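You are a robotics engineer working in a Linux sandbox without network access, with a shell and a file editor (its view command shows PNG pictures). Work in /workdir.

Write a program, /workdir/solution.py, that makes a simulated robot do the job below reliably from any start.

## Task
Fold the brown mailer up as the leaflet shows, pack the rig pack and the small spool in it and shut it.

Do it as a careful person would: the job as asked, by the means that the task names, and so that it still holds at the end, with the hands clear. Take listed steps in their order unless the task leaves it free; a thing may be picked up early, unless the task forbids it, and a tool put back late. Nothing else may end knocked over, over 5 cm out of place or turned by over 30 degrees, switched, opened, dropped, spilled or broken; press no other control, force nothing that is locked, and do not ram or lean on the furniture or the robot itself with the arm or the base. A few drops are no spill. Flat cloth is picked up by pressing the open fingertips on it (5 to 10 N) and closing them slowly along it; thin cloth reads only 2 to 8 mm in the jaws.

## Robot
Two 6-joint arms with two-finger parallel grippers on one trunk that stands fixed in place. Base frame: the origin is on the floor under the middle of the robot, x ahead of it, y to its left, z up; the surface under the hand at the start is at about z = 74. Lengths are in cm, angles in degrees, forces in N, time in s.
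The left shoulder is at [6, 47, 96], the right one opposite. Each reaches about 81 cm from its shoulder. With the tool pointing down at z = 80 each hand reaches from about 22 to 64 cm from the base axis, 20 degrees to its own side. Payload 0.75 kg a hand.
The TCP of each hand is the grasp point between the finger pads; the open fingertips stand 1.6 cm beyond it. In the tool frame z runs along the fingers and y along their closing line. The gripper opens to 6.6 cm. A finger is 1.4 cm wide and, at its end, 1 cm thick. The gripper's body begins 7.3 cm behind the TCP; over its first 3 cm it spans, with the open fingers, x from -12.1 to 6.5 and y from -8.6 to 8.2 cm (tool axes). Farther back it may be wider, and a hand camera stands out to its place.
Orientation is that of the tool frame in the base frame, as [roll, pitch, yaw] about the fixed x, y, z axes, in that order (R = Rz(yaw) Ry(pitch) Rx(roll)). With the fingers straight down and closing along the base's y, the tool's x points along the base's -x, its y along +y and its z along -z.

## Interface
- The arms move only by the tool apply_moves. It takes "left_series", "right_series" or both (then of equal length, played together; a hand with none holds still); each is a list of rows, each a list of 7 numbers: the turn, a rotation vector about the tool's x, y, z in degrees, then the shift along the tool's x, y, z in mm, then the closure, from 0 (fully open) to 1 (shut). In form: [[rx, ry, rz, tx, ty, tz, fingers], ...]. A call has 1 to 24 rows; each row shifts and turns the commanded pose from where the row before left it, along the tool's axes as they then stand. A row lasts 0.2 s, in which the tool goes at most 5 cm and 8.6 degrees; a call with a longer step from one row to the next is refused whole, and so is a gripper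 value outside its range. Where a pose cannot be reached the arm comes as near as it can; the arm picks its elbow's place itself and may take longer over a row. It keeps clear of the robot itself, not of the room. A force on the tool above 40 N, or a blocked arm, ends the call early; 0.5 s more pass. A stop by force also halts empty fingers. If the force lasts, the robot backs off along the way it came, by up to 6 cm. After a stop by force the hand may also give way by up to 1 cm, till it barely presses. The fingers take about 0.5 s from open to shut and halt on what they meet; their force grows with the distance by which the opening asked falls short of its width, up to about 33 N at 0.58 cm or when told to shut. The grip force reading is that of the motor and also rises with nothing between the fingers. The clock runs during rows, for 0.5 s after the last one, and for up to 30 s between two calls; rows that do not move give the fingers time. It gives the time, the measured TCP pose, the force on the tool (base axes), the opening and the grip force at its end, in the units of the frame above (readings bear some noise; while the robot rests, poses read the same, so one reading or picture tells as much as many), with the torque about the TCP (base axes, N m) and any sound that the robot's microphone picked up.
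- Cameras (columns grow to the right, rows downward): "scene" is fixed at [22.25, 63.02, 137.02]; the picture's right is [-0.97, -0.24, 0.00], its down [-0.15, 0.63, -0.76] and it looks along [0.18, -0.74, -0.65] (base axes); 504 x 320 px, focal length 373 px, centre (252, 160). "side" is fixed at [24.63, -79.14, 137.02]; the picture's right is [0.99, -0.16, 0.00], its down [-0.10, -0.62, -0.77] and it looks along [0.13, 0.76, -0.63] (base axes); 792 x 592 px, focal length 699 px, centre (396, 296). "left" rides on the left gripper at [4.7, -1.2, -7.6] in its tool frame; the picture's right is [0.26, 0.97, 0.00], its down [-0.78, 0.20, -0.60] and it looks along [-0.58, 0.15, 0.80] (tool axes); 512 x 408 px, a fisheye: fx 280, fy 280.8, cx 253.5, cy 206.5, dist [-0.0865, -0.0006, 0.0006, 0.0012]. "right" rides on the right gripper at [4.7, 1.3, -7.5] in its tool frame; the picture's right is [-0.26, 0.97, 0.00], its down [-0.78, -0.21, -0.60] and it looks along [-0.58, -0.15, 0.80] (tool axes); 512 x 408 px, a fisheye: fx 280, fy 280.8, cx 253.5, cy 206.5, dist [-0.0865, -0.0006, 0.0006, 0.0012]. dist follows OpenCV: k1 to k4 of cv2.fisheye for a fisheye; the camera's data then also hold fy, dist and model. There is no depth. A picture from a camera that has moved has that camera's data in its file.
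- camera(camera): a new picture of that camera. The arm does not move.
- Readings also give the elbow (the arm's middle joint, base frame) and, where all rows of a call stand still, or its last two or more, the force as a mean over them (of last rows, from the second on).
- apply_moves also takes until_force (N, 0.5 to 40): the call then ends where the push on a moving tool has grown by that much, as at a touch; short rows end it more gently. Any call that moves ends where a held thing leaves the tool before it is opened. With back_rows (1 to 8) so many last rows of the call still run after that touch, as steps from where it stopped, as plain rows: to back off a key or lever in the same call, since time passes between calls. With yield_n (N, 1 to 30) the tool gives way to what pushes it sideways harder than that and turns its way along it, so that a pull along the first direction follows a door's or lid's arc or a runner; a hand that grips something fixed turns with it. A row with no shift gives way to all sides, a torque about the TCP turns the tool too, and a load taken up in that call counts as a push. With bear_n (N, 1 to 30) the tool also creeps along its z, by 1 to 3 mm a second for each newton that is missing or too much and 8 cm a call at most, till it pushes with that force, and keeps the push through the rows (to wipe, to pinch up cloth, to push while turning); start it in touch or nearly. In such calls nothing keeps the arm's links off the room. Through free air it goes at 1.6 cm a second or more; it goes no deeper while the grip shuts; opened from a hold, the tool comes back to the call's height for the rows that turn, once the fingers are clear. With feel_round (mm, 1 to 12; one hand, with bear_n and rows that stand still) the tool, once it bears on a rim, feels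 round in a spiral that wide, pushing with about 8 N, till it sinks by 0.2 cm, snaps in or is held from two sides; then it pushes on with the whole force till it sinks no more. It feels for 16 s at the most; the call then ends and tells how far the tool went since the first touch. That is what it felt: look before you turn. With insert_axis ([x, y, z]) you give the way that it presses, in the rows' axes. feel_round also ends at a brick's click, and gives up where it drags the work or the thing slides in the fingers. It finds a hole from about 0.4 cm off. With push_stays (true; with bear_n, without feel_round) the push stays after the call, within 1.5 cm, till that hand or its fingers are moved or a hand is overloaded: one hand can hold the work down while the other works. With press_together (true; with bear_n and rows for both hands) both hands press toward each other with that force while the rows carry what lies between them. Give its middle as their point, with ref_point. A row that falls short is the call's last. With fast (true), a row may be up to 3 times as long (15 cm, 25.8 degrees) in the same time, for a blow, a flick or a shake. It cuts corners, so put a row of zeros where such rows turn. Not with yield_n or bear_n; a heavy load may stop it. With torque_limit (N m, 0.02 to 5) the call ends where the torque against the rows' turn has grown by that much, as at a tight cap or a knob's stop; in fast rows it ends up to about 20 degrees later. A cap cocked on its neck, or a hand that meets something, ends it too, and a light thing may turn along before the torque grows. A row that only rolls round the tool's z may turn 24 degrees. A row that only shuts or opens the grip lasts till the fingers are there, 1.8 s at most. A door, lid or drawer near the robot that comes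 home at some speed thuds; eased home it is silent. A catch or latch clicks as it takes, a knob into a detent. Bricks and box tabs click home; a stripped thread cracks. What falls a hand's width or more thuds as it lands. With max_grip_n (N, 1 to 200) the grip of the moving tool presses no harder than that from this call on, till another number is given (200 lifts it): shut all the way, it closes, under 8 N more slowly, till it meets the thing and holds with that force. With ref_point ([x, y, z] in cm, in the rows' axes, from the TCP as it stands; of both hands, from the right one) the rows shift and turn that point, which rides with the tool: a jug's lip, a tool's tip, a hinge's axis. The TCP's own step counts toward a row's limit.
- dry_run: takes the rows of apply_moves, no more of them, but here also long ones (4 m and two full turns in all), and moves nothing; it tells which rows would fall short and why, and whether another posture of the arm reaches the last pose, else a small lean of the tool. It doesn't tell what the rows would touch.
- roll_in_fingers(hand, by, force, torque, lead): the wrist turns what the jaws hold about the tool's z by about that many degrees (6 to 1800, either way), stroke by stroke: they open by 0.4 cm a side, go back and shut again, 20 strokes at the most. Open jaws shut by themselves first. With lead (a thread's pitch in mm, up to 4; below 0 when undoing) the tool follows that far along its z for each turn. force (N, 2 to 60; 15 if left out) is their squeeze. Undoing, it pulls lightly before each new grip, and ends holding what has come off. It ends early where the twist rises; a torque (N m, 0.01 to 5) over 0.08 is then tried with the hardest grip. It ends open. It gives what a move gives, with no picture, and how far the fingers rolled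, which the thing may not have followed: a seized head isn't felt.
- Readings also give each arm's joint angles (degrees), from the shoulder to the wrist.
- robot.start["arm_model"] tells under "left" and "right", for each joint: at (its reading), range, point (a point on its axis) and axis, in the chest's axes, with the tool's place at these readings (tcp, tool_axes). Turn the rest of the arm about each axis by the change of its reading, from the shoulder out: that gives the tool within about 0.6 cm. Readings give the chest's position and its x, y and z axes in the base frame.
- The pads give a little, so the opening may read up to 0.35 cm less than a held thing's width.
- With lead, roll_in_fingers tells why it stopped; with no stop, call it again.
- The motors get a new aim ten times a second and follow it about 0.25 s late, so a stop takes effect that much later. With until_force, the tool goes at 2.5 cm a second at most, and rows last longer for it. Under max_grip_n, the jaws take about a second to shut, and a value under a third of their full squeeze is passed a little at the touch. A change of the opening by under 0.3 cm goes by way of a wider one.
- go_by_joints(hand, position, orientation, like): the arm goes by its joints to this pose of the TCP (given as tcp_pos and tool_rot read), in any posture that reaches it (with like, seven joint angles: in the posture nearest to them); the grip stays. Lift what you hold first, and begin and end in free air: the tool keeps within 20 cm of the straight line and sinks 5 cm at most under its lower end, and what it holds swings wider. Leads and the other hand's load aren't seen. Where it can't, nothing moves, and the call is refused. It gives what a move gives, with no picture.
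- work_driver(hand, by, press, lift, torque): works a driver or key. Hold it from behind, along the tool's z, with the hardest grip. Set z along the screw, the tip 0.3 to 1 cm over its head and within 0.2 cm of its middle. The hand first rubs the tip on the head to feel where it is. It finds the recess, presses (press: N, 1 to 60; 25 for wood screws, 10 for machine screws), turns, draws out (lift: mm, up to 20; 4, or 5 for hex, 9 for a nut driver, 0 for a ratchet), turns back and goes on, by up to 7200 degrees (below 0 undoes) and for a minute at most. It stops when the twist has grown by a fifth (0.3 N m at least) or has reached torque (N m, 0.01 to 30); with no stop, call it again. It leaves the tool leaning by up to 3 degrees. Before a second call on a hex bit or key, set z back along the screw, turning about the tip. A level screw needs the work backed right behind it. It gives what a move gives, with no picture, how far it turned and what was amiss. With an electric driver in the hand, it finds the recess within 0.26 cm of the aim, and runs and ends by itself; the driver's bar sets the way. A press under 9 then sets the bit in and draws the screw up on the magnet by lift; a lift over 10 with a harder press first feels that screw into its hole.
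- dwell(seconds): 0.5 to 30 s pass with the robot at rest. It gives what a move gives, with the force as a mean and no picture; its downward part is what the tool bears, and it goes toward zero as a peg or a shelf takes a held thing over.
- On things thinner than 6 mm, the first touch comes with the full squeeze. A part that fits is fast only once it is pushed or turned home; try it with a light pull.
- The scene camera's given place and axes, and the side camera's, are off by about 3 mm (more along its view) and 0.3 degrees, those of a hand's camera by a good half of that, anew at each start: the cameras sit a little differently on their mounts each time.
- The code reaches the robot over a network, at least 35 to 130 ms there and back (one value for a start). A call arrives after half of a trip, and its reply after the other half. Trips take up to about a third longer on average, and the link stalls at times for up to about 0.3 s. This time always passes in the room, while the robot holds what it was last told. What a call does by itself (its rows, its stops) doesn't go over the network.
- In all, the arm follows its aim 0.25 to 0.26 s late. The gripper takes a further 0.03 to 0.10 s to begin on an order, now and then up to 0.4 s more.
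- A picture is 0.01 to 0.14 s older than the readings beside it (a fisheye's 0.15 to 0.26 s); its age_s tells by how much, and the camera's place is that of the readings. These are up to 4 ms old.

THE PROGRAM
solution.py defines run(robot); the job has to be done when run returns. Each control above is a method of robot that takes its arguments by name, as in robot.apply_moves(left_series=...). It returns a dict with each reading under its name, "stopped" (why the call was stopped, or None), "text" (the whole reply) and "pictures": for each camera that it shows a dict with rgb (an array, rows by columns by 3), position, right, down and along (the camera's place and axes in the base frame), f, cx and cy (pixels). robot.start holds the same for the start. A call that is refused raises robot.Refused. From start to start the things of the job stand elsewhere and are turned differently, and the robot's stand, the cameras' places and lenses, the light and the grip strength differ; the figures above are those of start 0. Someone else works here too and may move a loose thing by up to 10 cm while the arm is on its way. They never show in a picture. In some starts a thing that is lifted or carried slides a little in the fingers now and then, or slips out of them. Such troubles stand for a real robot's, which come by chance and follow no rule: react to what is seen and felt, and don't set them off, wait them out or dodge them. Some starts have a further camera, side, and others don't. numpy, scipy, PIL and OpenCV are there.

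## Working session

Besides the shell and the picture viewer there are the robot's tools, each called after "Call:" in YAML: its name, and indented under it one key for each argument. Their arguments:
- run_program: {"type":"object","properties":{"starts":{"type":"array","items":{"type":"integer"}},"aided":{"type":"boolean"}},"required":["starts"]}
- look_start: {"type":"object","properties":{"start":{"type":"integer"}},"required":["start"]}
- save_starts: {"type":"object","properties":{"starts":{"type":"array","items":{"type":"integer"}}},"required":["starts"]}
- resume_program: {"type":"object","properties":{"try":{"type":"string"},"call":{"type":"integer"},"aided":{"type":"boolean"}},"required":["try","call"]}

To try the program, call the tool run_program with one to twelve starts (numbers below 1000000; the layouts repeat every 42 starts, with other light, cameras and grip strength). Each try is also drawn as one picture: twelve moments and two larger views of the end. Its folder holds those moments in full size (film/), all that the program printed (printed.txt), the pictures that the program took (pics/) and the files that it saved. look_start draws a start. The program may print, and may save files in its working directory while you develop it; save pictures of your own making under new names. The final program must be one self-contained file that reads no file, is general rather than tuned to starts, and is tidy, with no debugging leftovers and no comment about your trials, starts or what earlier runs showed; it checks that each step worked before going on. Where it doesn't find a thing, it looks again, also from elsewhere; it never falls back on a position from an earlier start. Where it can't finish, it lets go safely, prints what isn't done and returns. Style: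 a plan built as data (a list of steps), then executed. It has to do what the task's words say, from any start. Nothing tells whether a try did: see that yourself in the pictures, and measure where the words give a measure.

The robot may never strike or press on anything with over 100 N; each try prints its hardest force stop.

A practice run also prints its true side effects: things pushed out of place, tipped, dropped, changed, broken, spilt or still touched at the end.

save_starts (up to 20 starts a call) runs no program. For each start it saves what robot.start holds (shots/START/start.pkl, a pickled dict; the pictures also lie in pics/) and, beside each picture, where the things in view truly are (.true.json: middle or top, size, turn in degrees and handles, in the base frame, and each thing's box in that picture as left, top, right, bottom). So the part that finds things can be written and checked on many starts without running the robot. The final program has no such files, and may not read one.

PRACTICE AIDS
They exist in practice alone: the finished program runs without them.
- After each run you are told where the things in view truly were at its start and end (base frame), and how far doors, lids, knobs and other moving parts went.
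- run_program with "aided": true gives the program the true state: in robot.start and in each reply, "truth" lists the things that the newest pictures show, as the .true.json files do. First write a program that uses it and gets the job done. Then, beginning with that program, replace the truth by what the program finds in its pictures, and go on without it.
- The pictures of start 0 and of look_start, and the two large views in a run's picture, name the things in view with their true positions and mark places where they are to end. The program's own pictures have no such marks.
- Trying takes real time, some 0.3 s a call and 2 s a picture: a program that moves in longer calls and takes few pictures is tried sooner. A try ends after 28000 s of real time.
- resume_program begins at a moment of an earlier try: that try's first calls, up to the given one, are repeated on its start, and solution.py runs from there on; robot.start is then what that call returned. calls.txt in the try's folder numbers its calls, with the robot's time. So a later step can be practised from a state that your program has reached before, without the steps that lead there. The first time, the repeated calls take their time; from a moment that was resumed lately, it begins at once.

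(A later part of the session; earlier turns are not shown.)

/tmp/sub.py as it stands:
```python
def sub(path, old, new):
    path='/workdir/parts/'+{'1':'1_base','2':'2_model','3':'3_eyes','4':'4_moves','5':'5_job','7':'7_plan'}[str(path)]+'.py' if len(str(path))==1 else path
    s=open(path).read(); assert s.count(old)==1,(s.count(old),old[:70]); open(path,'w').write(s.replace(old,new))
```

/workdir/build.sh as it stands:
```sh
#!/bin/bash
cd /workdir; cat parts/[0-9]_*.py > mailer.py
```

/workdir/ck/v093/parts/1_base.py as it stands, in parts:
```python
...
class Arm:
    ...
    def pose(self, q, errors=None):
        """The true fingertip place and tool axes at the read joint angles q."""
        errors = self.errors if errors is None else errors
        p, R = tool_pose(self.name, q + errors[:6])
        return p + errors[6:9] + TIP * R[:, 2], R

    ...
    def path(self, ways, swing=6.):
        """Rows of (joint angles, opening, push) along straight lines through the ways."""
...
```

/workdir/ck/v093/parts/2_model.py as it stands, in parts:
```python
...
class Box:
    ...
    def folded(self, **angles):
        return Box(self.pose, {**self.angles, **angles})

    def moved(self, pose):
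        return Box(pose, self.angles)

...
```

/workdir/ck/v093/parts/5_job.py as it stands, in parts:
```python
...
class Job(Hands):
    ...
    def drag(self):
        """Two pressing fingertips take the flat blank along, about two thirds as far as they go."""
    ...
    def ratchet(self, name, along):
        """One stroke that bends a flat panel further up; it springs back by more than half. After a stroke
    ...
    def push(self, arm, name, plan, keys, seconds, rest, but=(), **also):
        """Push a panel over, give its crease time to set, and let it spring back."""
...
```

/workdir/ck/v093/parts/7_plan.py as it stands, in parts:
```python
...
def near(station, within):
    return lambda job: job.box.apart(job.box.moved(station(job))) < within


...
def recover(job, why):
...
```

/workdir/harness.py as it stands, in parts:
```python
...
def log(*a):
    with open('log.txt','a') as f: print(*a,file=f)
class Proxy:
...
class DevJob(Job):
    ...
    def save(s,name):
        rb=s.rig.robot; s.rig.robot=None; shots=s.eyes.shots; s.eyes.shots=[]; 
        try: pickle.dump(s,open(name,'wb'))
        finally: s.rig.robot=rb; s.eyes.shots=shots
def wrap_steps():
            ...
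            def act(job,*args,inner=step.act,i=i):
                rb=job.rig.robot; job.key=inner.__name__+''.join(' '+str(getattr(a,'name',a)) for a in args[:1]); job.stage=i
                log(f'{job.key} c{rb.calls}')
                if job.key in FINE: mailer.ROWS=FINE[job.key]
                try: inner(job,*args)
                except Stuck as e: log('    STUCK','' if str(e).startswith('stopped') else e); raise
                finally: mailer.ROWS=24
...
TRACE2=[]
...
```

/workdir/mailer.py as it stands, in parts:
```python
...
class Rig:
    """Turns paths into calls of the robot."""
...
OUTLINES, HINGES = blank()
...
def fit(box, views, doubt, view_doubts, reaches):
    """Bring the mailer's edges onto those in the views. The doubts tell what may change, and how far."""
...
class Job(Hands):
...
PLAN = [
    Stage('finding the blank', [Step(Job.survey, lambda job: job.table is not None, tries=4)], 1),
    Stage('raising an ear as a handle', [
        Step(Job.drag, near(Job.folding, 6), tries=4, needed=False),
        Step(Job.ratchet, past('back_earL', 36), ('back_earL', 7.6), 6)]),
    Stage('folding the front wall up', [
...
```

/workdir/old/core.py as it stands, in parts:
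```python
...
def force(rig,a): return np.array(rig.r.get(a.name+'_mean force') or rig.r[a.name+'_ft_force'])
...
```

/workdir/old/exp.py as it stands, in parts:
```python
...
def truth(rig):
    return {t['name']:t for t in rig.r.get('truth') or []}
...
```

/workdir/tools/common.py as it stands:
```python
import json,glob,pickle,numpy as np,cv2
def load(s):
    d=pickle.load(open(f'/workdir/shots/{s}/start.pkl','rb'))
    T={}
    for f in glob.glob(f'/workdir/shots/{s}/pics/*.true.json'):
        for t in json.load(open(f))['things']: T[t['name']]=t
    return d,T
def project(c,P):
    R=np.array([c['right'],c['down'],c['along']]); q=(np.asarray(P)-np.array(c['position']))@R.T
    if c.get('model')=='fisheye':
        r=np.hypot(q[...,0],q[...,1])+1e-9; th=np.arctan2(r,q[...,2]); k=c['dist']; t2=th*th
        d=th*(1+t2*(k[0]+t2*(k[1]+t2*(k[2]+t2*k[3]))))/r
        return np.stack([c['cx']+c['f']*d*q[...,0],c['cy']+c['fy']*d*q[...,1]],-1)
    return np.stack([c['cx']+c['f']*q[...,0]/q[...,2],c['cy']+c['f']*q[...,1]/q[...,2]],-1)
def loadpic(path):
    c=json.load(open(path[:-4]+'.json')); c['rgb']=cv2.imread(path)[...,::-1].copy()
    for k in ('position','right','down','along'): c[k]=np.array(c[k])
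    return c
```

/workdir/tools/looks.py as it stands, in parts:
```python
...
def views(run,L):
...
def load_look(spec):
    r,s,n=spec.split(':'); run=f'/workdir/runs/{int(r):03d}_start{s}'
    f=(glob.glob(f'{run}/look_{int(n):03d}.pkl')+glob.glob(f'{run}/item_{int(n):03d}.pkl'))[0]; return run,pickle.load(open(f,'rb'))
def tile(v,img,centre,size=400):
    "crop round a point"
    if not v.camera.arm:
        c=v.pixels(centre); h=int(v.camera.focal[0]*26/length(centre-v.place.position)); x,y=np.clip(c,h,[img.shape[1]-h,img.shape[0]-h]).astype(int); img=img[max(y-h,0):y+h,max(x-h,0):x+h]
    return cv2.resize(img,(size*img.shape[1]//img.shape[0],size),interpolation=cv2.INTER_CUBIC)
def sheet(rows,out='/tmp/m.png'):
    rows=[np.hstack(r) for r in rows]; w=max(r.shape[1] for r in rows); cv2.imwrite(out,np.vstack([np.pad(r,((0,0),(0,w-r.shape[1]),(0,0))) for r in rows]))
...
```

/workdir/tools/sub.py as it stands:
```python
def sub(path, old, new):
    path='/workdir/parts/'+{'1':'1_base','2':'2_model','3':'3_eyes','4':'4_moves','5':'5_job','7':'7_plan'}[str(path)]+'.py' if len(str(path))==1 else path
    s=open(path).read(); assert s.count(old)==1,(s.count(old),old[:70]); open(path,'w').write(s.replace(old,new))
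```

```bash
cd /workdir && cat > /tmp/q.py <<'E'
import sys; sys.path[:0]=['/workdir/tools']
from looks import *
rows=[]
for spec in ('93:97:405','93:97:411','93:96:%s'%sys.argv[1]):
    run,L=load_look(spec); vs=views(run,L); b=Box(*L['true'])
    rows.append([tile(v,np.ascontiguousarray(v.raw[...,::-1]),b.at(0,4,10),330) for v in vs])
    print(spec,L['step'],L['true'],[ (n,a.width) for n,a in L['arms'].items()])
sheet(rows,'/workdir/view/m.png')
E
sed -n '/^curl_tuck/,/^tuck_in/p' runs/093_start96/log.txt; ls runs/093_start96/look_4*; n=$(sed -n '/^curl_tuck/,/^prop/p' runs/093_start96/log.txt | grep "wR=" | sed 's/.*@\([0-9]*\).*/\1/'); OMP_NUM_THREADS=1 python /tmp/q.py $((n-6)) | cut -c1-420
```

```text
curl_tuck c401
    @403  lid=17  <tL-6 wR-6>
    12,90 
    @409    <tL-5>
    @415  lid=23 tuck=104 wR=103  
prop c418
    0,25,50,30 
tuck_in c425
runs/093_start96/look_403.pkl
runs/093_start96/look_409.pkl
runs/093_start96/look_415.pkl
runs/093_start96/look_421.pkl
runs/093_start96/look_433.pkl
runs/093_start96/look_437.pkl
runs/093_start96/look_443.pkl
93:97:405 curl_tuck (array([ 31.6,  10.2, -99. ]), {'front': 84.4, 'back': 84.8, 'lid': 14.9, 'tuck': -0.9, 'back_earL': 89.4, 'back_earR': 89.4, 'front_earL': 90, 'front_earR': 90, 'outerL': 90, 'outerR': 89.5, 'topL': 92.2, 'topR': 92.7, 'innerL': 88, 'innerR': 86.6, 'wingL': 95.3, 'wingR': 172.0, 'lift': 0.0, 'tip': np.float64(0.258681317281215), 'rock': np.float64(-0.3185531397004173)}) [('left', 6.58), ('right',
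93:97:411 curl_tuck (array([ 31.2,  10. , -85. ]), {'front': 87, 'back': 85.5, 'lid': 35.0, 'tuck': 1.7, 'back_earL': 89.4, 'back_earR': 89.4, 'front_earL': 90, 'front_earR': 89.4, 'outerL': 90, 'outerR': 89.5, 'topL': 92.2, 'topR': 92.7, 'innerL': 87.1, 'innerR': 86.6, 'wingL': 95.2, 'wingR': 103.4, 'lift': 0.0, 'tip': 0.0, 'rock': 0.0}) [('left', 4.53), ('right', 6.59)]
93:96:409 curl_tuck (array([ 31.6,  10. , -98. ]), {'front': 84.5, 'back': 84.9, 'lid': 16.8, 'tuck': -1.2, 'back_earL': 89.4, 'back_earR': 89.4, 'front_earL': 90, 'front_earR': 89.4, 'outerL': 90, 'outerR': 89.5, 'topL': 93.0, 'topR': 92.6, 'innerL': 88, 'innerR': 86.7, 'wingL': 94.9, 'wingR': 172.0, 'lift': 0.0, 'tip': np.float64(0.26129960767985), 'rock': np.float64(-0.5202461093842927)}) [('left', 6.56), ('right'
```

View /workdir/view/m.png

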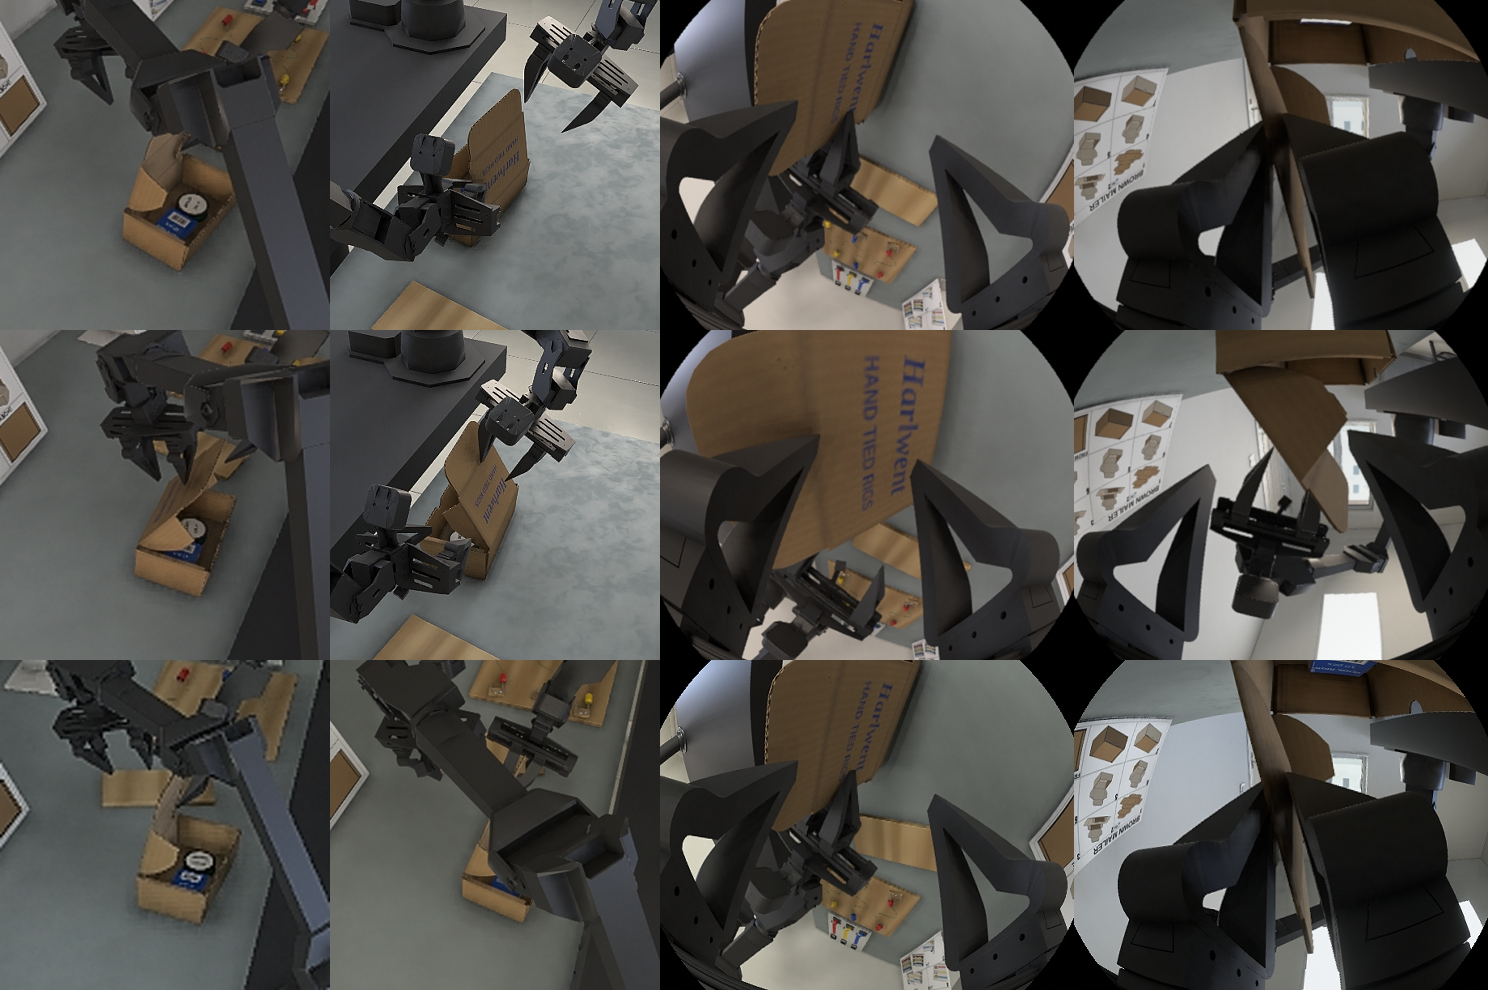

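```bash
cd /workdir && sed -n '/^def fit/,/^class Eyes/p' parts/3_eyes.py; sed -n '/    def track/,/^class Table/p' parts/3_eyes.py; cat tools/relook.py
```

```text
def fit(box, views, doubt, view_doubts, reaches):
    """Bring the mailer's edges onto those in the views. The doubts tell what may change, and how far."""
    names, places = list(doubt), [view.place for view in views]
    prior = 1 / np.concatenate([list(doubt.values()), *view_doubts])**2
    x, now = np.zeros(len(prior)), box
    blocks = [slice(len(names) + 6 * i, len(names) + 6 * i + 6) for i in range(len(views))]
    for reach in reaches:
        found = [view.edges(now, reach) for view in views]
        for _ in range(3):
            information, pull, (R, shift) = np.diag(prior), -prior * x, now.frames
            for view, edges, block in zip(views, found, blocks):
                points = np.einsum('nij,nj->ni', R[edges.panel], edges.flat) + shift[edges.panel]
                normal = edges.normal @ view.place.axes.T
                miss = (normal * (points - view.place.position)).sum(1)
                J = np.zeros((len(miss), len(x)))
                J[:, :len(names)] = (slopes(now, names, edges.panel, points) * normal).sum(-1).T
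                J[:, block] = -np.c_[normal, np.radians(np.cross(points - view.place.pivot, normal))]
                spread = np.maximum(edges.spread, reach / 7)
                weight = .3 * edges.found / spread**2 / (1 + (miss / spread / 1.8)**2)
                information, pull = information + J.T * weight @ J, pull - J.T @ (weight * miss)
            x += np.linalg.solve(information, pull)
            now = changed(box, names, x)
            for view, place, block in zip(views, places, blocks):
                view.place = place.off(x[block])
    tally = sum(view.edges(now, .45).tally() for view in views)
    result = Fit(now, [view.place for view in views], np.linalg.inv(information), tally[0] - prior @ x**2 / 2, *tally[1:])
    for view, place in zip(views, places):
        view.place = place
    return result


def search(box, views, span, swing, count=3):
    """The poses near the given one at which the mailer best covers brown and only brown."""
    flat = Box((0, 0, 0), box.angles)
    R, shift = flat.frames
    inward = np.cross(EZ, EDGE_WAY)
    inside, around = ((np.einsum('nij,nj->ni', R[EDGE_PANEL], EDGE_POINT + off * inward) + shift[EDGE_PANEL])[::5]
                      for off in (1, -2))
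    around = around[(around[:, 2] < TABLE + .5) & (np.array([flat.distance(p[None]) for p in around]) > 1.5)]
    points, sign = np.vstack([inside, around]), np.r_[np.ones(len(inside)), -np.ones(len(around))]
    points = points - TABLE * EZ
    reach, layers = span + 29, np.arange(int(points[:, 2].max()) + 2)
    steps = np.arange(-reach, reach + 1)
    grid = np.stack(np.meshgrid(box.pose[0] + steps, box.pose[1] + steps, TABLE + layers, indexing='ij'), -1)
    evidence = np.lib.stride_tricks.sliding_window_view(sum(view.coarse_at(view.evidence, grid) for view in views),
                                                        (2 * span + 1,) * 2, (0, 1))
    yaws = box.pose[2] + np.arange(-swing, swing + .1, 4)
    cells = [np.rint(points @ turn(EZ * yaw).T + [29, 29, 0]).astype(int) for yaw in yaws]
    scores = np.array([np.tensordot(sign, evidence[tuple(cell.T)], 1) for cell in cells])
    peaks = np.argwhere(scores == ndimage.maximum_filter(scores, 7))
    best = sorted(peaks, key=lambda i: -scores[tuple(i)])[:count]
    return [box.moved([box.pose[0] + x - span, box.pose[1] + y - span, yaws[yaw]]) for yaw, x, y in best]


class Eyes:
    def track(self, states, views, doubt, loose, odds=3):
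        """The same. While the edges that fit don't outnumber the others by these odds, the mailer
        is also sought farther off, and then each of its loose hinges at other angles."""
        best = self.best_of(states, views, doubt)
        if best.right < 3 * best.wrong + 20:
            best = max([best] + [self.best_of([state.moved(guess.pose) for state in states], views, {**doubt, 'x': 2, 'y': 2, 'yaw': 5})
                                 for guess in search(states[0], views, 13, 40)], key=attrgetter('score'))
        for name in loose:
            if best.right < odds * best.wrong + 20:
                others = [best.box.folded(**{name: best.box[name] + by}) for by in (-42, -28, -14, 14, 28, 42)]
                best = self.best_of([best.box] + others, views, {**doubt, name: 8}, 25)
        return best


class Table:
import sys; sys.path[:0]=['/workdir','/workdir/tools']
from looks import *
np.set_printoptions(precision=1,suppress=True,linewidth=200)
rows=[]
for spec in sys.argv[1:]:
    run,L=load_look(spec); V=views(run,L); states=[Box(*s) for s in L['states']]; true=Box(*L['true']) if L['true'] else None
    
    e=Eyes.__new__(Eyes); f=e.track(states,V,L['doubt'],list(HINGES))
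    fmt=lambda b:str(b.pose)+' '+' '.join(f'{short(k)}={v:.0f}' for k,v in b.angles.items() if abs(v)>.5)
    print(spec,L['step'],[v.name for v in V]); print(' exp ',fmt(states[0])); print(' others',[{short(k):round(v) for k,v in s.angles.items() if v!=states[0][k]} for s in states[1:]]); print(' doubt',{short(k):v for k,v in L['doubt'].items() if v!=3})
    print(' fit ',fmt(f.box),'score %.0f'%f.score,f.right,f.wrong)
    if true:
        print(' true',fmt(true)); g=e.best_of([true],V,L['doubt']); print(' from true',fmt(g.box),'score %.0f'%g.score,g.right,g.wrong,[v.edges(g.box,.45).tally() for v in V])
    rows.append([tile(v,draw(v,f.box),f.box.at(0,0,4),360) for v in V])
sheet(rows)
```

```bash
cd /workdir && sed -n '/    def best_of/,/    def find_blank/p' parts/3_eyes.py | head -40; OMP_NUM_THREADS=1 python tools/relook.py 93:97:411 93:97:418 | cut -c1-330
```

```text
    def best_of(states, views, doubt, head_start=4):
        """The state that fits best. The first one is the expected one and gets a head start."""
        doubts = [[.2, .2, .2, .5, .5, .5] if view.camera.arm else [.15] * 6 for view in views]
        first = fit(states[0], views, doubt, doubts, (1.6, 1, .6, .4))
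        first.score += head_start
        others = [fit(state.moved(first.box.pose if first.good else state.pose), views, doubt, doubts, (1, .6, .4))
                  for state in states[1:]]
        return max([first] + others, key=attrgetter('possible', 'score'))

    def track(self, states, views, doubt, loose, odds=3):
        """The same. While the edges that fit don't outnumber the others by these odds, the mailer
        is also sought farther off, and then each of its loose hinges at other angles."""
        best = self.best_of(states, views, doubt)
        if best.right < 3 * best.wrong + 20:
            best = max([best] + [self.best_of([state.moved(guess.pose) for state in states], views, {**doubt, 'x': 2, 'y': 2, 'yaw': 5})
                                 for guess in search(states[0], views, 13, 40)], key=attrgetter('score'))
        for name in loose:
            if best.right < odds * best.wrong + 20:
                others = [best.box.folded(**{name: best.box[name] + by}) for by in (-42, -28, -14, 14, 28, 42)]
                best = self.best_of([best.box] + others, views, {**doubt, name: 8}, 25)
        return best


class Table:
    """What stands on the table: the boards, which are low and lie to the right, and the leaflet, which leans away."""
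    CORNER, CELL, CELLS = np.array([10., -50]), .5, (160, 220)

    def __init__(self, views, blank):
        cells = np.moveaxis(np.indices(self.CELLS), 0, -1) * self.CELL + self.CORNER
        points = np.dstack([cells, np.full(self.CELLS, TABLE)])
        bare, wood = np.zeros(self.CELLS), np.zeros(self.CELLS)
        for view in views:
            eye = view.place.position
            past_stand = eye[0] + (cells[..., 0] - eye[0]) * (eye[2] - 84) / (eye[2] - TABLE) > 19
            steep = -unit(points - eye)[..., 2]
            weight = (view.coarse_at(view.hidden.astype(np.float32), points, 1) < .1) * past_stand * steep**2 * (steep > .3)
            pixels = view.pixels(points).astype(np.float32)
            brown, light = (cv2.remap(image, pixels, None, cv2.INTER_LINEAR) for image in (view.brown, view.light))
            plain = (abs(brown) < .035) & (abs(light + .08) < .37)
            bare += weight * np.where(plain, 1.5, -1. * (light > -.45))
93:97:411 curl_tuck ['scene', 'side', 'left', 'right']
 exp  [ 31.7  10.3 -99.6] front=87 back=88 lid=14 tuck=108 beL=90 beR=90 feL=90 feR=90 oL=90 oR=90 tL=91 tR=91 iL=88 iR=88 wL=93 wR=102
 others [{'tuck': 0}, {'tuck': 14}, {'tuck': 28}, {'tuck': 42}, {'tuck': 56}, {'wR': 171}, {'lid': 2}]
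 doubt {'x': 1, 'y': 1, 'lid': 8, 'tuck': 8, 'wR': 8}
 fit  [ 31.2  10.2 -84.9] front=85 back=86 lid=34 tuck=103 beL=89 beR=90 feL=90 feR=90 oL=90 oR=91 tL=89 tR=94 iL=88 iR=89 wL=96 wR=103 score 447 354.0 63.0
 true [ 31.2  10.  -85. ] front=87 back=86 lid=35 tuck=2 beL=89 beR=89 feL=90 feR=89 oL=90 oR=90 tL=92 tR=93 iL=87 iR=87 wL=95 wR=103
 from true [ 31.2  10.2 -84.9] front=85 back=85 lid=35 tuck=1 beL=89 beR=90 feL=90 feR=89 oL=90 oR=91 tL=91 tR=94 iL=88 iR=87 wL=98 wR=102 score 513 377.0 41.0 [array([189.1, 124. ,   9. ]), array([184., 116.,   1.]), array([29., 47., 18.]), array([96.8, 87. , 25. ])]
93:97:418 prop ['scene', 'side', 'left', 'right']
 exp  [ 31.2  10.2 -84.9] front=87 back=88 lid=34 tuck=103 beL=90 beR=90 feL=90 feR=90 oL=90 oR=90 tL=91 tR=91 iL=88 iR=88 wL=96 wR=103
 others []
 doubt {'x': 1, 'y': 1}
 fit  [ 31.2  10.1 -84.8] front=85 back=86 lid=35 tuck=104 beL=89 beR=90 feL=90 feR=90 oL=90 oR=89 tL=93 tR=92 iL=88 iR=89 wL=98 wR=103 score 426 346.0 58.0
 true [ 31.2  10.  -85. ] front=87 back=86 lid=35 tuck=2 beL=89 beR=89 feL=90 feR=89 oL=90 oR=90 tL=92 tR=93 iL=87 iR=87 wL=95 wR=103
 from true [ 31.2  10.1 -84.8] front=85 back=86 lid=35 tuck=1 beL=88 beR=90 feL=90 feR=91 oL=90 oR=87 tL=94 tR=94 iL=87 iR=88 wL=98 wR=103 score 491 367.0 29.0 [array([191., 124.,  11.]), array([136.1,  96. ,   4. ]), array([39., 53., 14.]), array([93.1, 81. , 14. ])]
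```

```bash
cd /workdir && cat > /tmp/e.py <<'E'
from sub import sub
sub(3,'''        others = [fit(state.moved(first.box.pose if first.good else state.pose), views, doubt, doubts, (1, .6, .4))
                  for state in states[1:]]
''','''        turned = [name for name in HINGES if abs(first.box[name] - states[0][name]) > 10]
        starts = states[1:] + [state.folded(**{name: first.box[name] for name in turned}) for state in states[1:]
                               if turned and all(state[name] == states[0][name] for name in turned)]
        others = [fit(state.moved(first.box.pose if first.good else state.pose), views, doubt, doubts, (1, .6, .4))
                  for state in starts]
''')
E
PYTHONPATH=tools:$PYTHONPATH python /tmp/e.py && ./build.sh; OMP_NUM_THREADS=1 python tools/relook.py 93:97:411 | grep " fit" | cut -c1-230
cat > solution.py <<'E'
import sys; sys.path.insert(0,'/workdir')
from harness import *
import harness
def run(robot):
    wrap_steps(); job=DevJob(Proxy(robot)); job.use_truth=False; rb=job.rig.robot; rb.job=job; TRACE2.append('ratchet')
    _go=job.rig.go
    def go2(arm,*ways,**how):
        try: _go(arm,*ways,**how)
        finally:
            p,R=arm.pose(arm.q); w=arm.pose(arm.want)[0]; b=job.box; m=rb.truth['brown mailer']['centre']; c=R[:,1]*np.sign(R[:,1]@b.R[:,0])
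            log('      p',np.round((p-b.origin)@b.R,2).tolist(),'want',np.round((w-b.origin)@b.R,2).tolist(),'tilt %.1f'%-np.degrees(np.arcsin(c[2])),'F',arm.force@b.R,'m',m[:2])
    job.go=go2
    PLAN[0].steps[0].act(job); job.save('ck_%03d.pkl'%rb.calls)
    for i in range(2):
        job.key='drag'
        try: job.drag()
        except Stuck as e: recover(job,e)
        if near(Job.folding,6)(job): break
    job.save('ck_%03d.pkl'%rb.calls)
    for t in (-2.5,-1.7,-3.5):
        job.key='ratchet back_earL'; log('tilt',t); job.tilts['back_earL']=t
        try: job.ratchet('back_earL',7.6)
        except Stuck as e: recover(job,e)
        if job.box['back_earL']>15: break
E
```

```text
 fit  [ 31.2  10.2 -84.9] front=85 back=85 lid=35 tuck=2 beL=90 beR=89 feL=90 feR=92 oL=90 oR=91 tL=90 tR=94 iL=89 iR=89 wL=96 wR=103 score 520 386.0 38.0
```

Call:
run_program:
  starts: [101,98]
  aided: true

```text
start 101: the program crashed; ended at 73 s after 30 calls; force stops 0; side effects: none; picture: runs/094_start101/film.png
truly, at the start (base frame, cm): brown mailer middle [29.7, 13.1, 74.1], turned -91.0 degrees; rig pack middle [51.2, -19.0, 75.7], turned -77.0 degrees; brown mailer inside top [30.1, 13.1, 74.3], turned -91.0 degrees; small spool middle [42.1, -21.0, 75.7], turned -77.0 degrees; brown mailer right inner wall middle [29.2, -5.0, 74.1], turned to -0.0 degrees (shut 90.0, open 0.0); brown mailer right wall top middle [29.3, -1.9, 74.1], turned to -0.0 degrees (shut 90.0, open 0.0); brown mailer left back ear middle [37.9, 23.7, 74.1], turned to 0.0 degrees (shut 90.0, open 0.0); brown mailer back wall middle [37.8, 12.9, 74.1], turned to -0.0 degrees (shut 90.0, open 0.0); brown mailer right outer wall middle [29.4, 1.4, 74.1], turned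 to -0.0 degrees (shut 90.0, open 0.0); order board middle [46.8, -20.0, 74.4], turned -77.0 degrees; brown mailer right back ear middle [37.3, 2.2, 74.1], turned to 0.0 degrees (shut 90.0, open 0.0); brown mailer left outer wall middle [30.0, 24.9, 74.1], turned to -0.0 degrees (shut 90.0, open 0.0); brown mailer left lid wing middle [45.9, 22.5, 74.1], turned to 0.0 degrees (shut 90.0, open 0.0); brown mailer lid middle [45.6, 12.7, 74.1], turned to -0.0 degrees (shut 90.0, open 0.0); brown mailer left wall top middle [30.1, 28.1, 74.1], turned to -0.0 degrees (shut 90.0, open 0.0); brown mailer left inner wall middle [30.1, 31.2, 74.1], turned to -0.0 degrees (shut 90.0, open 0.0)
truly, at the end (base frame, cm): brown mailer middle [29.7, 13.1, 74.1], turned -91.0 degrees; rig pack middle [51.2, -19.0, 75.7], turned -77.0 degrees; brown mailer inside top [30.1, 13.1, 74.3], turned -91.0 degrees; small spool middle [42.1, -21.0, 75.7], turned -77.0 degrees; brown mailer back wall middle [37.8, 12.9, 74.1], turned to -0.0 degrees (shut 90.0, open 0.0); brown mailer right back ear middle [37.3, 2.2, 74.1], turned to 0.0 degrees (shut 90.0, open 0.0); red beaded hook middle [45.9, -41.2, 75.6], turned -76.0 degrees; brown mailer right outer wall middle [29.4, 1.4, 74.1], turned to -0.0 degrees (shut 90.0, open 0.0); blue beaded hook middle [36.2, -42.6, 75.6], turned -96.0 degrees; brown mailer lid middle [45.6, 12.7, 74.1], turned to -0.0 degrees (shut 90.0, open 0.0); brown mailer right lid wing middle [45.4, 2.9, 74.1], turned to 0.0 degrees (shut 90.0, open 0.0); brown mailer right wall top middle [29.3, -1.9, 74.1], turned to -0.0 degrees (shut 90.0, open 0.0); brown mailer front wall middle [21.7, 13.3, 74.1], turned to 0.0 degrees (shut 90.0, open 0.0); brown mailer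 right inner wall middle [29.2, -5.0, 74.1], turned to -0.0 degrees (shut 90.0, open 0.0); brown mailer right front ear middle [21.5, 2.6, 74.1], turned to -0.0 degrees (shut 90.0, open 0.0); brown mailer left back ear middle [37.9, 23.7, 74.1], turned to 0.0 degrees (shut 90.0, open 0.0)
truly, parts that move: brown mailer right inner wall turns from 90 (shut) to 0 (open) degrees: -0 at the start, -0 to -0 on the way, -0 at the end; brown mailer right wall top turns from 90 (shut) to 0 (open) degrees: -0 at the start, -0 to -0 on the way, -0 at the end; brown mailer left back ear turns from 90 (shut) to 0 (open) degrees: 0 at the start, 0 to 0 on the way, 0 at the end; brown mailer back wall turns from 90 (shut) to 0 (open) degrees: -0 at the start, -0 to -0 on the way, -0 at the end; brown mailer right outer wall turns from 90 (shut) to 0 (open) degrees: -0 at the start, -0 to -0 on the way, -0 at the end; brown mailer right back ear turns from 90 (shut) to 0 (open) degrees: 0 at the start, 0 to 0 on the way, 0 at the end; brown mailer left outer wall turns from 90 (shut) to 0 (open) degrees: -0 at the start, -0 to -0 on the way, -0 at the end; brown mailer left lid wing turns from 90 (shut) to 0 (open) degrees: 0 at the start, 0 to 0 on the way, 0 at the end
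Traceback (most recent call last):
  File "solution.py", line 13, in run
    PLAN[0].steps[0].act(job); job.save('ck_%03d.pkl'%rb.calls)
                               ~~~~~~~~^^^^^^^^^^^^^^^^^^^^^^^^
  File "/workdir/harness.py", line 90, in save
    try: pickle.dump(s,open(name,'wb'))
         ~~~~~~~~~~~^^^^^^^^^^^^^^^^^^^
AttributeError: Can't get local object 'run.<locals>.go2'

start 98: the program crashed; ended at 70 s after 32 calls; force stops 0; side effects: none; picture: runs/094_start98/film.png
truly, at the start (base frame, cm): brown mailer middle [32.6, 14.0, 74.1], turned -66.0 degrees; rig pack middle [38.7, -14.3, 75.7], turned -38.0 degrees; brown mailer inside top [32.9, 14.2, 74.3], turned -66.0 degrees; small spool middle [32.9, -21.6, 75.7], turned -38.0 degrees; brown mailer back wall middle [39.9, 17.2, 74.1], turned to -0.0 degrees (shut 90.0, open 0.0); brown mailer left back ear middle [35.5, 27.0, 74.1], turned to 0.0 degrees (shut 90.0, open 0.0); brown mailer lid middle [47.2, 20.4, 74.1], turned to -0.0 degrees (shut 90.0, open 0.0); brown mailer left outer wall middle [27.8, 24.7, 74.1], turned to -0.0 degrees (shut 90.0, open 0.0); brown mailer left lid wing middle [43.2, 29.4, 74.1], turned to 0.0 degrees (shut 90.0, open 0.0); brown mailer right back ear middle [44.1, 7.4, 74.1], turned to 0.0 degrees (shut 90.0, open 0.0); order board middle [35.9, -17.8, 74.4], turned -38.0 degrees; brown mailer left wall top middle [26.5, 27.7, 74.1], turned to -0.0 degrees (shut 90.0, open 0.0); brown mailer front wall middle [25.2, 10.8, 74.1], turned to 0.0 degrees (shut 90.0, open 0.0); brown mailer right inner wall middle [39.9, -2.6, 74.1], turned to -0.0 degrees (shut 90.0, open 0.0); brown mailer right lid wing middle [51.1, 11.5, 74.1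], turned to 0.0 degrees (shut 90.0, open 0.0); brown mailer right outer wall middle [37.3, 3.2, 74.1], turned to -0.0 degrees (shut 90.0, open 0.0)
truly, at the end (base frame, cm): brown mailer middle [32.6, 14.0, 74.1], turned -66.0 degrees; rig pack middle [38.7, -14.3, 75.7], turned -38.0 degrees; brown mailer inside top [32.9, 14.2, 74.3], turned -66.0 degrees; small spool middle [32.9, -21.6, 75.7], turned -38.0 degrees; brown mailer right outer wall middle [37.3, 3.2, 74.1], turned to -0.0 degrees (shut 90.0, open 0.0); blue beaded hook middle [36.2, -37.6, 75.6], turned -96.0 degrees; red beaded hook middle [45.9, -36.2, 75.6], turned -76.0 degrees; brown mailer right wall top middle [38.6, 0.3, 74.1], turned to -0.0 degrees (shut 90.0, open 0.0); brown mailer right back ear middle [44.1, 7.4, 74.1], turned to 0.0 degrees (shut 90.0, open 0.0); brown mailer right front ear middle [29.7, 1.0, 74.1], turned to -0.0 degrees (shut 90.0, open 0.0); brown mailer back wall middle [39.9, 17.2, 74.1], turned to -0.0 degrees (shut 90.0, open 0.0); brown mailer front wall middle [25.2, 10.8, 74.1], turned to 0.0 degrees (shut 90.0, open 0.0); blue rig braid middle [37.0, -47.8, 75.0]; red rig braid middle [45.8, -46.9, 75.0]; rig parts board middle [37.0, -47.5, 74.7], turned -90.0 degrees; brown mailer right inner wall middle [39.9, -2.6, 74.1], turned to -0.0 degrees (shut 90.0, open 0.0)
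truly, parts that move: brown mailer back wall turns from 90 (shut) to 0 (open) degrees: -0 at the start, -0 to -0 on the way, -0 at the end; brown mailer left back ear turns from 90 (shut) to 0 (open) degrees: 0 at the start, 0 to 0 on the way, 0 at the end; brown mailer lid turns from 90 (shut) to 0 (open) degrees: -0 at the start, -0 to -0 on the way, -0 at the end; brown mailer left outer wall turns from 90 (shut) to 0 (open) degrees: -0 at the start, -0 to -0 on the way, -0 at the end; brown mailer left lid wing turns from 90 (shut) to 0 (open) degrees: 0 at the start, 0 to 0 on the way, 0 at the end; brown mailer right back ear turns from 90 (shut) to 0 (open) degrees: 0 at the start, 0 to 0 on the way, 0 at the end; brown mailer left wall top turns from 90 (shut) to 0 (open) degrees: -0 at the start, -0 to -0 on the way, -0 at the end; brown mailer front wall turns from 90 (shut) to 0 (open) degrees: 0 at the start, 0 to 0 on the way, 0 at the end
Traceback (most recent call last):
  File "solution.py", line 13, in run
    PLAN[0].steps[0].act(job); job.save('ck_%03d.pkl'%rb.calls)
                               ~~~~~~~~^^^^^^^^^^^^^^^^^^^^^^^^
  File "/workdir/harness.py", line 90, in save
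    try: pickle.dump(s,open(name,'wb'))
         ~~~~~~~~~~~^^^^^^^^^^^^^^^^^^^
AttributeError: Can't get local object 'run.<locals>.go2'
```

```bash
cd /workdir && cat >> harness.py <<'E'
def trace_fingers():
    inner=Rig.play
    def play(s,paths,*a,**how):
        try: inner(s,paths,*a,**how)
        finally:
            rb=s.robot; job=rb.job; arm=list(paths)[0]
            if job.key[:4] in('ratc','drag') and not how.get('free'):
                p,R=arm.pose(arm.q); w=arm.pose(arm.want)[0]; b=job.box; m=rb.truth['brown mailer']['centre']; c=R[:,1]*np.sign(R[:,1]@b.R[:,int('front' in job.key)])
                t=rb.truth.get('brown mailer front wall' if 'front' in job.key else 'brown mailer left back ear',{})
                log('      %d p'%rb.calls,np.round((p-b.origin)@b.R,2).tolist(),'d',np.round((p-w)@b.R,2).tolist(),'t%.1f'%-np.degrees(np.arcsin(c[2])),'push%d'%-arm.push[2],'F%d,%d,%d'%tuple(arm.force@b.R),'w%.2f/%.2f'%(arm.width,arm.gap),'a%.0f'%t.get('now',-1),m[:2])
    Rig.play=play
E
cat > solution.py <<'E'
import sys; sys.path.insert(0,'/workdir')
from harness import *
def run(robot):
    wrap_steps(); trace_fingers(); job=DevJob(Proxy(robot)); job.use_truth=False; rb=job.rig.robot; rb.job=job
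    PLAN[0].steps[0].act(job); job.save('ck_%03d.pkl'%rb.calls)
    for i in range(2):
        job.key='drag'
        try: job.drag()
        except Stuck as e: recover(job,e)
        if near(Job.folding,6)(job): break
    job.save('ck_%03d.pkl'%rb.calls)
    for t in (-2.5,-1.7,-3.5):
        job.key='ratchet back_earL'; log('tilt',t); job.tilts['back_earL']=t
        try: job.ratchet('back_earL',7.6)
        except Stuck as e: recover(job,e)
        if job.box['back_earL']>15: break
E
```

```text
(no output)
```

Call:
run_program:
  starts: [101,98]
  aided: true

```text
start 101: the program ran to its end; ended at 230 s after 90 calls; force stops 2, the hardest at 40 N; side effects: none; picture: runs/095_start101/film.png
truly, at the start (base frame, cm): brown mailer middle [29.7, 13.1, 74.1], turned -91.0 degrees; rig pack middle [51.2, -19.0, 75.7], turned -77.0 degrees; brown mailer inside top [30.1, 13.1, 74.3], turned -91.0 degrees; small spool middle [42.1, -21.0, 75.7], turned -77.0 degrees; brown mailer right inner wall middle [29.2, -5.0, 74.1], turned to -0.0 degrees (shut 90.0, open 0.0); brown mailer right wall top middle [29.3, -1.9, 74.1], turned to -0.0 degrees (shut 90.0, open 0.0); brown mailer left back ear middle [37.9, 23.7, 74.1], turned to 0.0 degrees (shut 90.0, open 0.0); brown mailer back wall middle [37.8, 12.9, 74.1], turned to -0.0 degrees (shut 90.0, open 0.0); brown mailer right outer wall middle [29.4, 1.4, 74.1], turned to -0.0 degrees (shut 90.0, open 0.0); order board middle [46.8, -20.0, 74.4], turned -77.0 degrees; brown mailer right back ear middle [37.3, 2.2, 74.1], turned to 0.0 degrees (shut 90.0, open 0.0); brown mailer left outer wall middle [30.0, 24.9, 74.1], turned to -0.0 degrees (shut 90.0, open 0.0); brown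 mailer left lid wing middle [45.9, 22.5, 74.1], turned to 0.0 degrees (shut 90.0, open 0.0); brown mailer lid middle [45.6, 12.7, 74.1], turned to -0.0 degrees (shut 90.0, open 0.0); brown mailer left wall top middle [30.1, 28.1, 74.1], turned to -0.0 degrees (shut 90.0, open 0.0); brown mailer left inner wall middle [30.1, 31.2, 74.1], turned to -0.0 degrees (shut 90.0, open 0.0)
truly, at the end (base frame, cm): brown mailer middle [36.0, 16.2, 74.2], turned -89.0 degrees; rig pack middle [51.2, -19.0, 75.7], turned -77.0 degrees; brown mailer inside top [36.4, 16.2, 74.3], turned -89.0 degrees; small spool middle [42.1, -21.0, 75.7], turned -77.0 degrees; brown mailer left back ear middle [43.6, 27.1, 74.3], turned to 4.8 degrees (shut 90.0, open 0.0); brown mailer left outer wall middle [35.7, 27.9, 74.2], turned to 0.0 degrees (shut 90.0, open 0.0); brown mailer left wall top middle [35.6, 31.2, 74.2], turned to -0.0 degrees (shut 90.0, open 0.0); brown mailer left lid wing middle [51.7, 26.3, 74.2], turned to 0.2 degrees (shut 90.0, open 0.0); brown mailer left inner wall middle [35.6, 34.3, 74.2], turned to -0.0 degrees (shut 90.0, open 0.0); brown mailer back wall middle [44.0, 16.4, 74.2], turned to -0.0 degrees (shut 90.0, open 0.0); brown mailer lid middle [51.9, 16.5, 74.2], turned to 0.0 degrees (shut 90.0, open 0.0); brown mailer left front ear middle [27.8, 26.7, 74.2], turned to 0.0 degrees (shut 90.0, open 0.0); brown mailer front wall middle [28.0, 16.0, 74.2], turned to 0.2 degrees (shut 90.0, open 0.0); brown mailer tuck flap middle [59.4, 16.7, 74.2], turned to -0.0 degrees (shut 90.0, open 0.0); brown mailer right back ear middle [44.1, 5.6, 74.2], turned to 0.4 degrees (shut 90.0, open 0.0); brown mailer right lid wing middle [52.2, 6.7, 74.2],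 turned to 0.2 degrees (shut 90.0, open 0.0)
truly, parts that move: brown mailer right inner wall turns from 90 (shut) to 0 (open) degrees: -0 at the start, -0 to -0 on the way, -0 at the end; brown mailer right wall top turns from 90 (shut) to 0 (open) degrees: -0 at the start, -0.1 to -0 on the way, -0.1 at the end; brown mailer left back ear turns from 90 (shut) to 0 (open) degrees: 0 at the start, 0 to 5.7 on the way, 4.8 at the end; brown mailer back wall turns from 90 (shut) to 0 (open) degrees: -0 at the start, -0 to 0.1 on the way, -0 at the end; brown mailer right outer wall turns from 90 (shut) to 0 (open) degrees: -0 at the start, -0 to 0.1 on the way, 0.1 at the end; brown mailer right back ear turns from 90 (shut) to 0 (open) degrees: 0 at the start, 0 to 0.4 on the way, 0.4 at the end; brown mailer left outer wall turns from 90 (shut) to 0 (open) degrees: -0 at the start, -0 to 0.3 on the way, 0 at the end; brown mailer left lid wing turns from 90 (shut) to 0 (open) degrees: 0 at the start, 0 to 0.2 on the way, 0.2 at the end

start 98: the program ran to its end; ended at 97 s after 54 calls; force stops 0; side effects: none; picture: runs/095_start98/film.png
truly, at the start (base frame, cm): brown mailer middle [32.6, 14.0, 74.1], turned -66.0 degrees; rig pack middle [38.7, -14.3, 75.7], turned -38.0 degrees; brown mailer inside top [32.9, 14.2, 74.3], turned -66.0 degrees; small spool middle [32.9, -21.6, 75.7], turned -38.0 degrees; brown mailer back wall middle [39.9, 17.2, 74.1], turned to -0.0 degrees (shut 90.0, open 0.0); brown mailer left back ear middle [35.5, 27.0, 74.1], turned to 0.0 degrees (shut 90.0, open 0.0); brown mailer lid middle [47.2, 20.4, 74.1], turned to -0.0 degrees (shut 90.0, open 0.0); brown mailer left outer wall middle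 [27.8, 24.7, 74.1], turned to -0.0 degrees (shut 90.0, open 0.0); brown mailer left lid wing middle [43.2, 29.4, 74.1], turned to 0.0 degrees (shut 90.0, open 0.0); brown mailer right back ear middle [44.1, 7.4, 74.1], turned to 0.0 degrees (shut 90.0, open 0.0); order board middle [35.9, -17.8, 74.4], turned -38.0 degrees; brown mailer left wall top middle [26.5, 27.7, 74.1], turned to -0.0 degrees (shut 90.0, open 0.0); brown mailer front wall middle [25.2, 10.8, 74.1], turned to 0.0 degrees (shut 90.0, open 0.0); brown mailer right inner wall middle [39.9, -2.6, 74.1], turned to -0.0 degrees (shut 90.0, open 0.0); brown mailer right lid wing middle [51.1, 11.5, 74.1], turned to 0.0 degrees (shut 90.0, open 0.0); brown mailer right outer wall middle [37.3, 3.2, 74.1], turned to -0.0 degrees (shut 90.0, open 0.0)
truly, at the end (base frame, cm): brown mailer middle [35.1, 17.7, 74.2], turned -75.0 degrees; rig pack middle [38.7, -14.3, 75.7], turned -38.0 degrees; brown mailer inside top [35.5, 17.8, 74.3], turned -75.0 degrees; small spool middle [32.9, -21.6, 75.7], turned -38.0 degrees; brown mailer left back ear middle [40.0, 29.9, 75.0], turned to 22.9 degrees (shut 90.0, open 0.0); brown mailer left outer wall middle [32.1, 29.0, 74.2], turned to 0.0 degrees (shut 90.0, open 0.0); brown mailer left wall top middle [31.3, 32.2, 74.2], turned to -0.0 degrees (shut 90.0, open 0.0); brown mailer left lid wing middle [48.0, 31.3, 74.2], turned to 0.4 degrees (shut 90.0, open 0.0); brown mailer left inner wall middle [30.5, 35.2, 74.2], turned to 0.0 degrees (shut 90.0, open 0.0); brown mailer back wall middle [42.9, 19.8, 74.1], turned to 0.0 degrees (shut 90.0, open 0.0); brown mailer lid middle [50.5, 21.8, 74.2], turned to 0.0 degrees (shut 90.0, open 0.0); brown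 mailer left front ear middle [24.7, 26.0, 74.2], turned to 0.0 degrees (shut 90.0, open 0.0); brown mailer front wall middle [27.4, 15.6, 74.2], turned to 0.2 degrees (shut 90.0, open 0.0); brown mailer tuck flap middle [57.8, 23.7, 74.2], turned to -0.0 degrees (shut 90.0, open 0.0); brown mailer right back ear middle [45.5, 9.3, 74.2], turned to 0.0 degrees (shut 90.0, open 0.0); brown mailer right lid wing middle [53.1, 12.3, 74.2], turned to 0.3 degrees (shut 90.0, open 0.0)
truly, parts that move: brown mailer back wall turns from 90 (shut) to 0 (open) degrees: -0 at the start, -0 to -0 on the way, 0 at the end; brown mailer left back ear turns from 90 (shut) to 0 (open) degrees: 0 at the start, 0 to 53 on the way, 22.9 at the end; brown mailer lid turns from 90 (shut) to 0 (open) degrees: -0 at the start, -0 to 0.1 on the way, 0 at the end; brown mailer left outer wall turns from 90 (shut) to 0 (open) degrees: -0 at the start, -0 to 0.1 on the way, 0 at the end; brown mailer left lid wing turns from 90 (shut) to 0 (open) degrees: 0 at the start, 0 to 0.4 on the way, 0.4 at the end; brown mailer right back ear turns from 90 (shut) to 0 (open) degrees: 0 at the start, 0 to 0 on the way, 0 at the end; brown mailer left wall top turns from 90 (shut) to 0 (open) degrees: -0 at the start, -0 to -0 on the way, -0 at the end; brown mailer front wall turns from 90 (shut) to 0 (open) degrees: 0 at the start, 0 to 0.2 on the way, 0.2 at the end
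```

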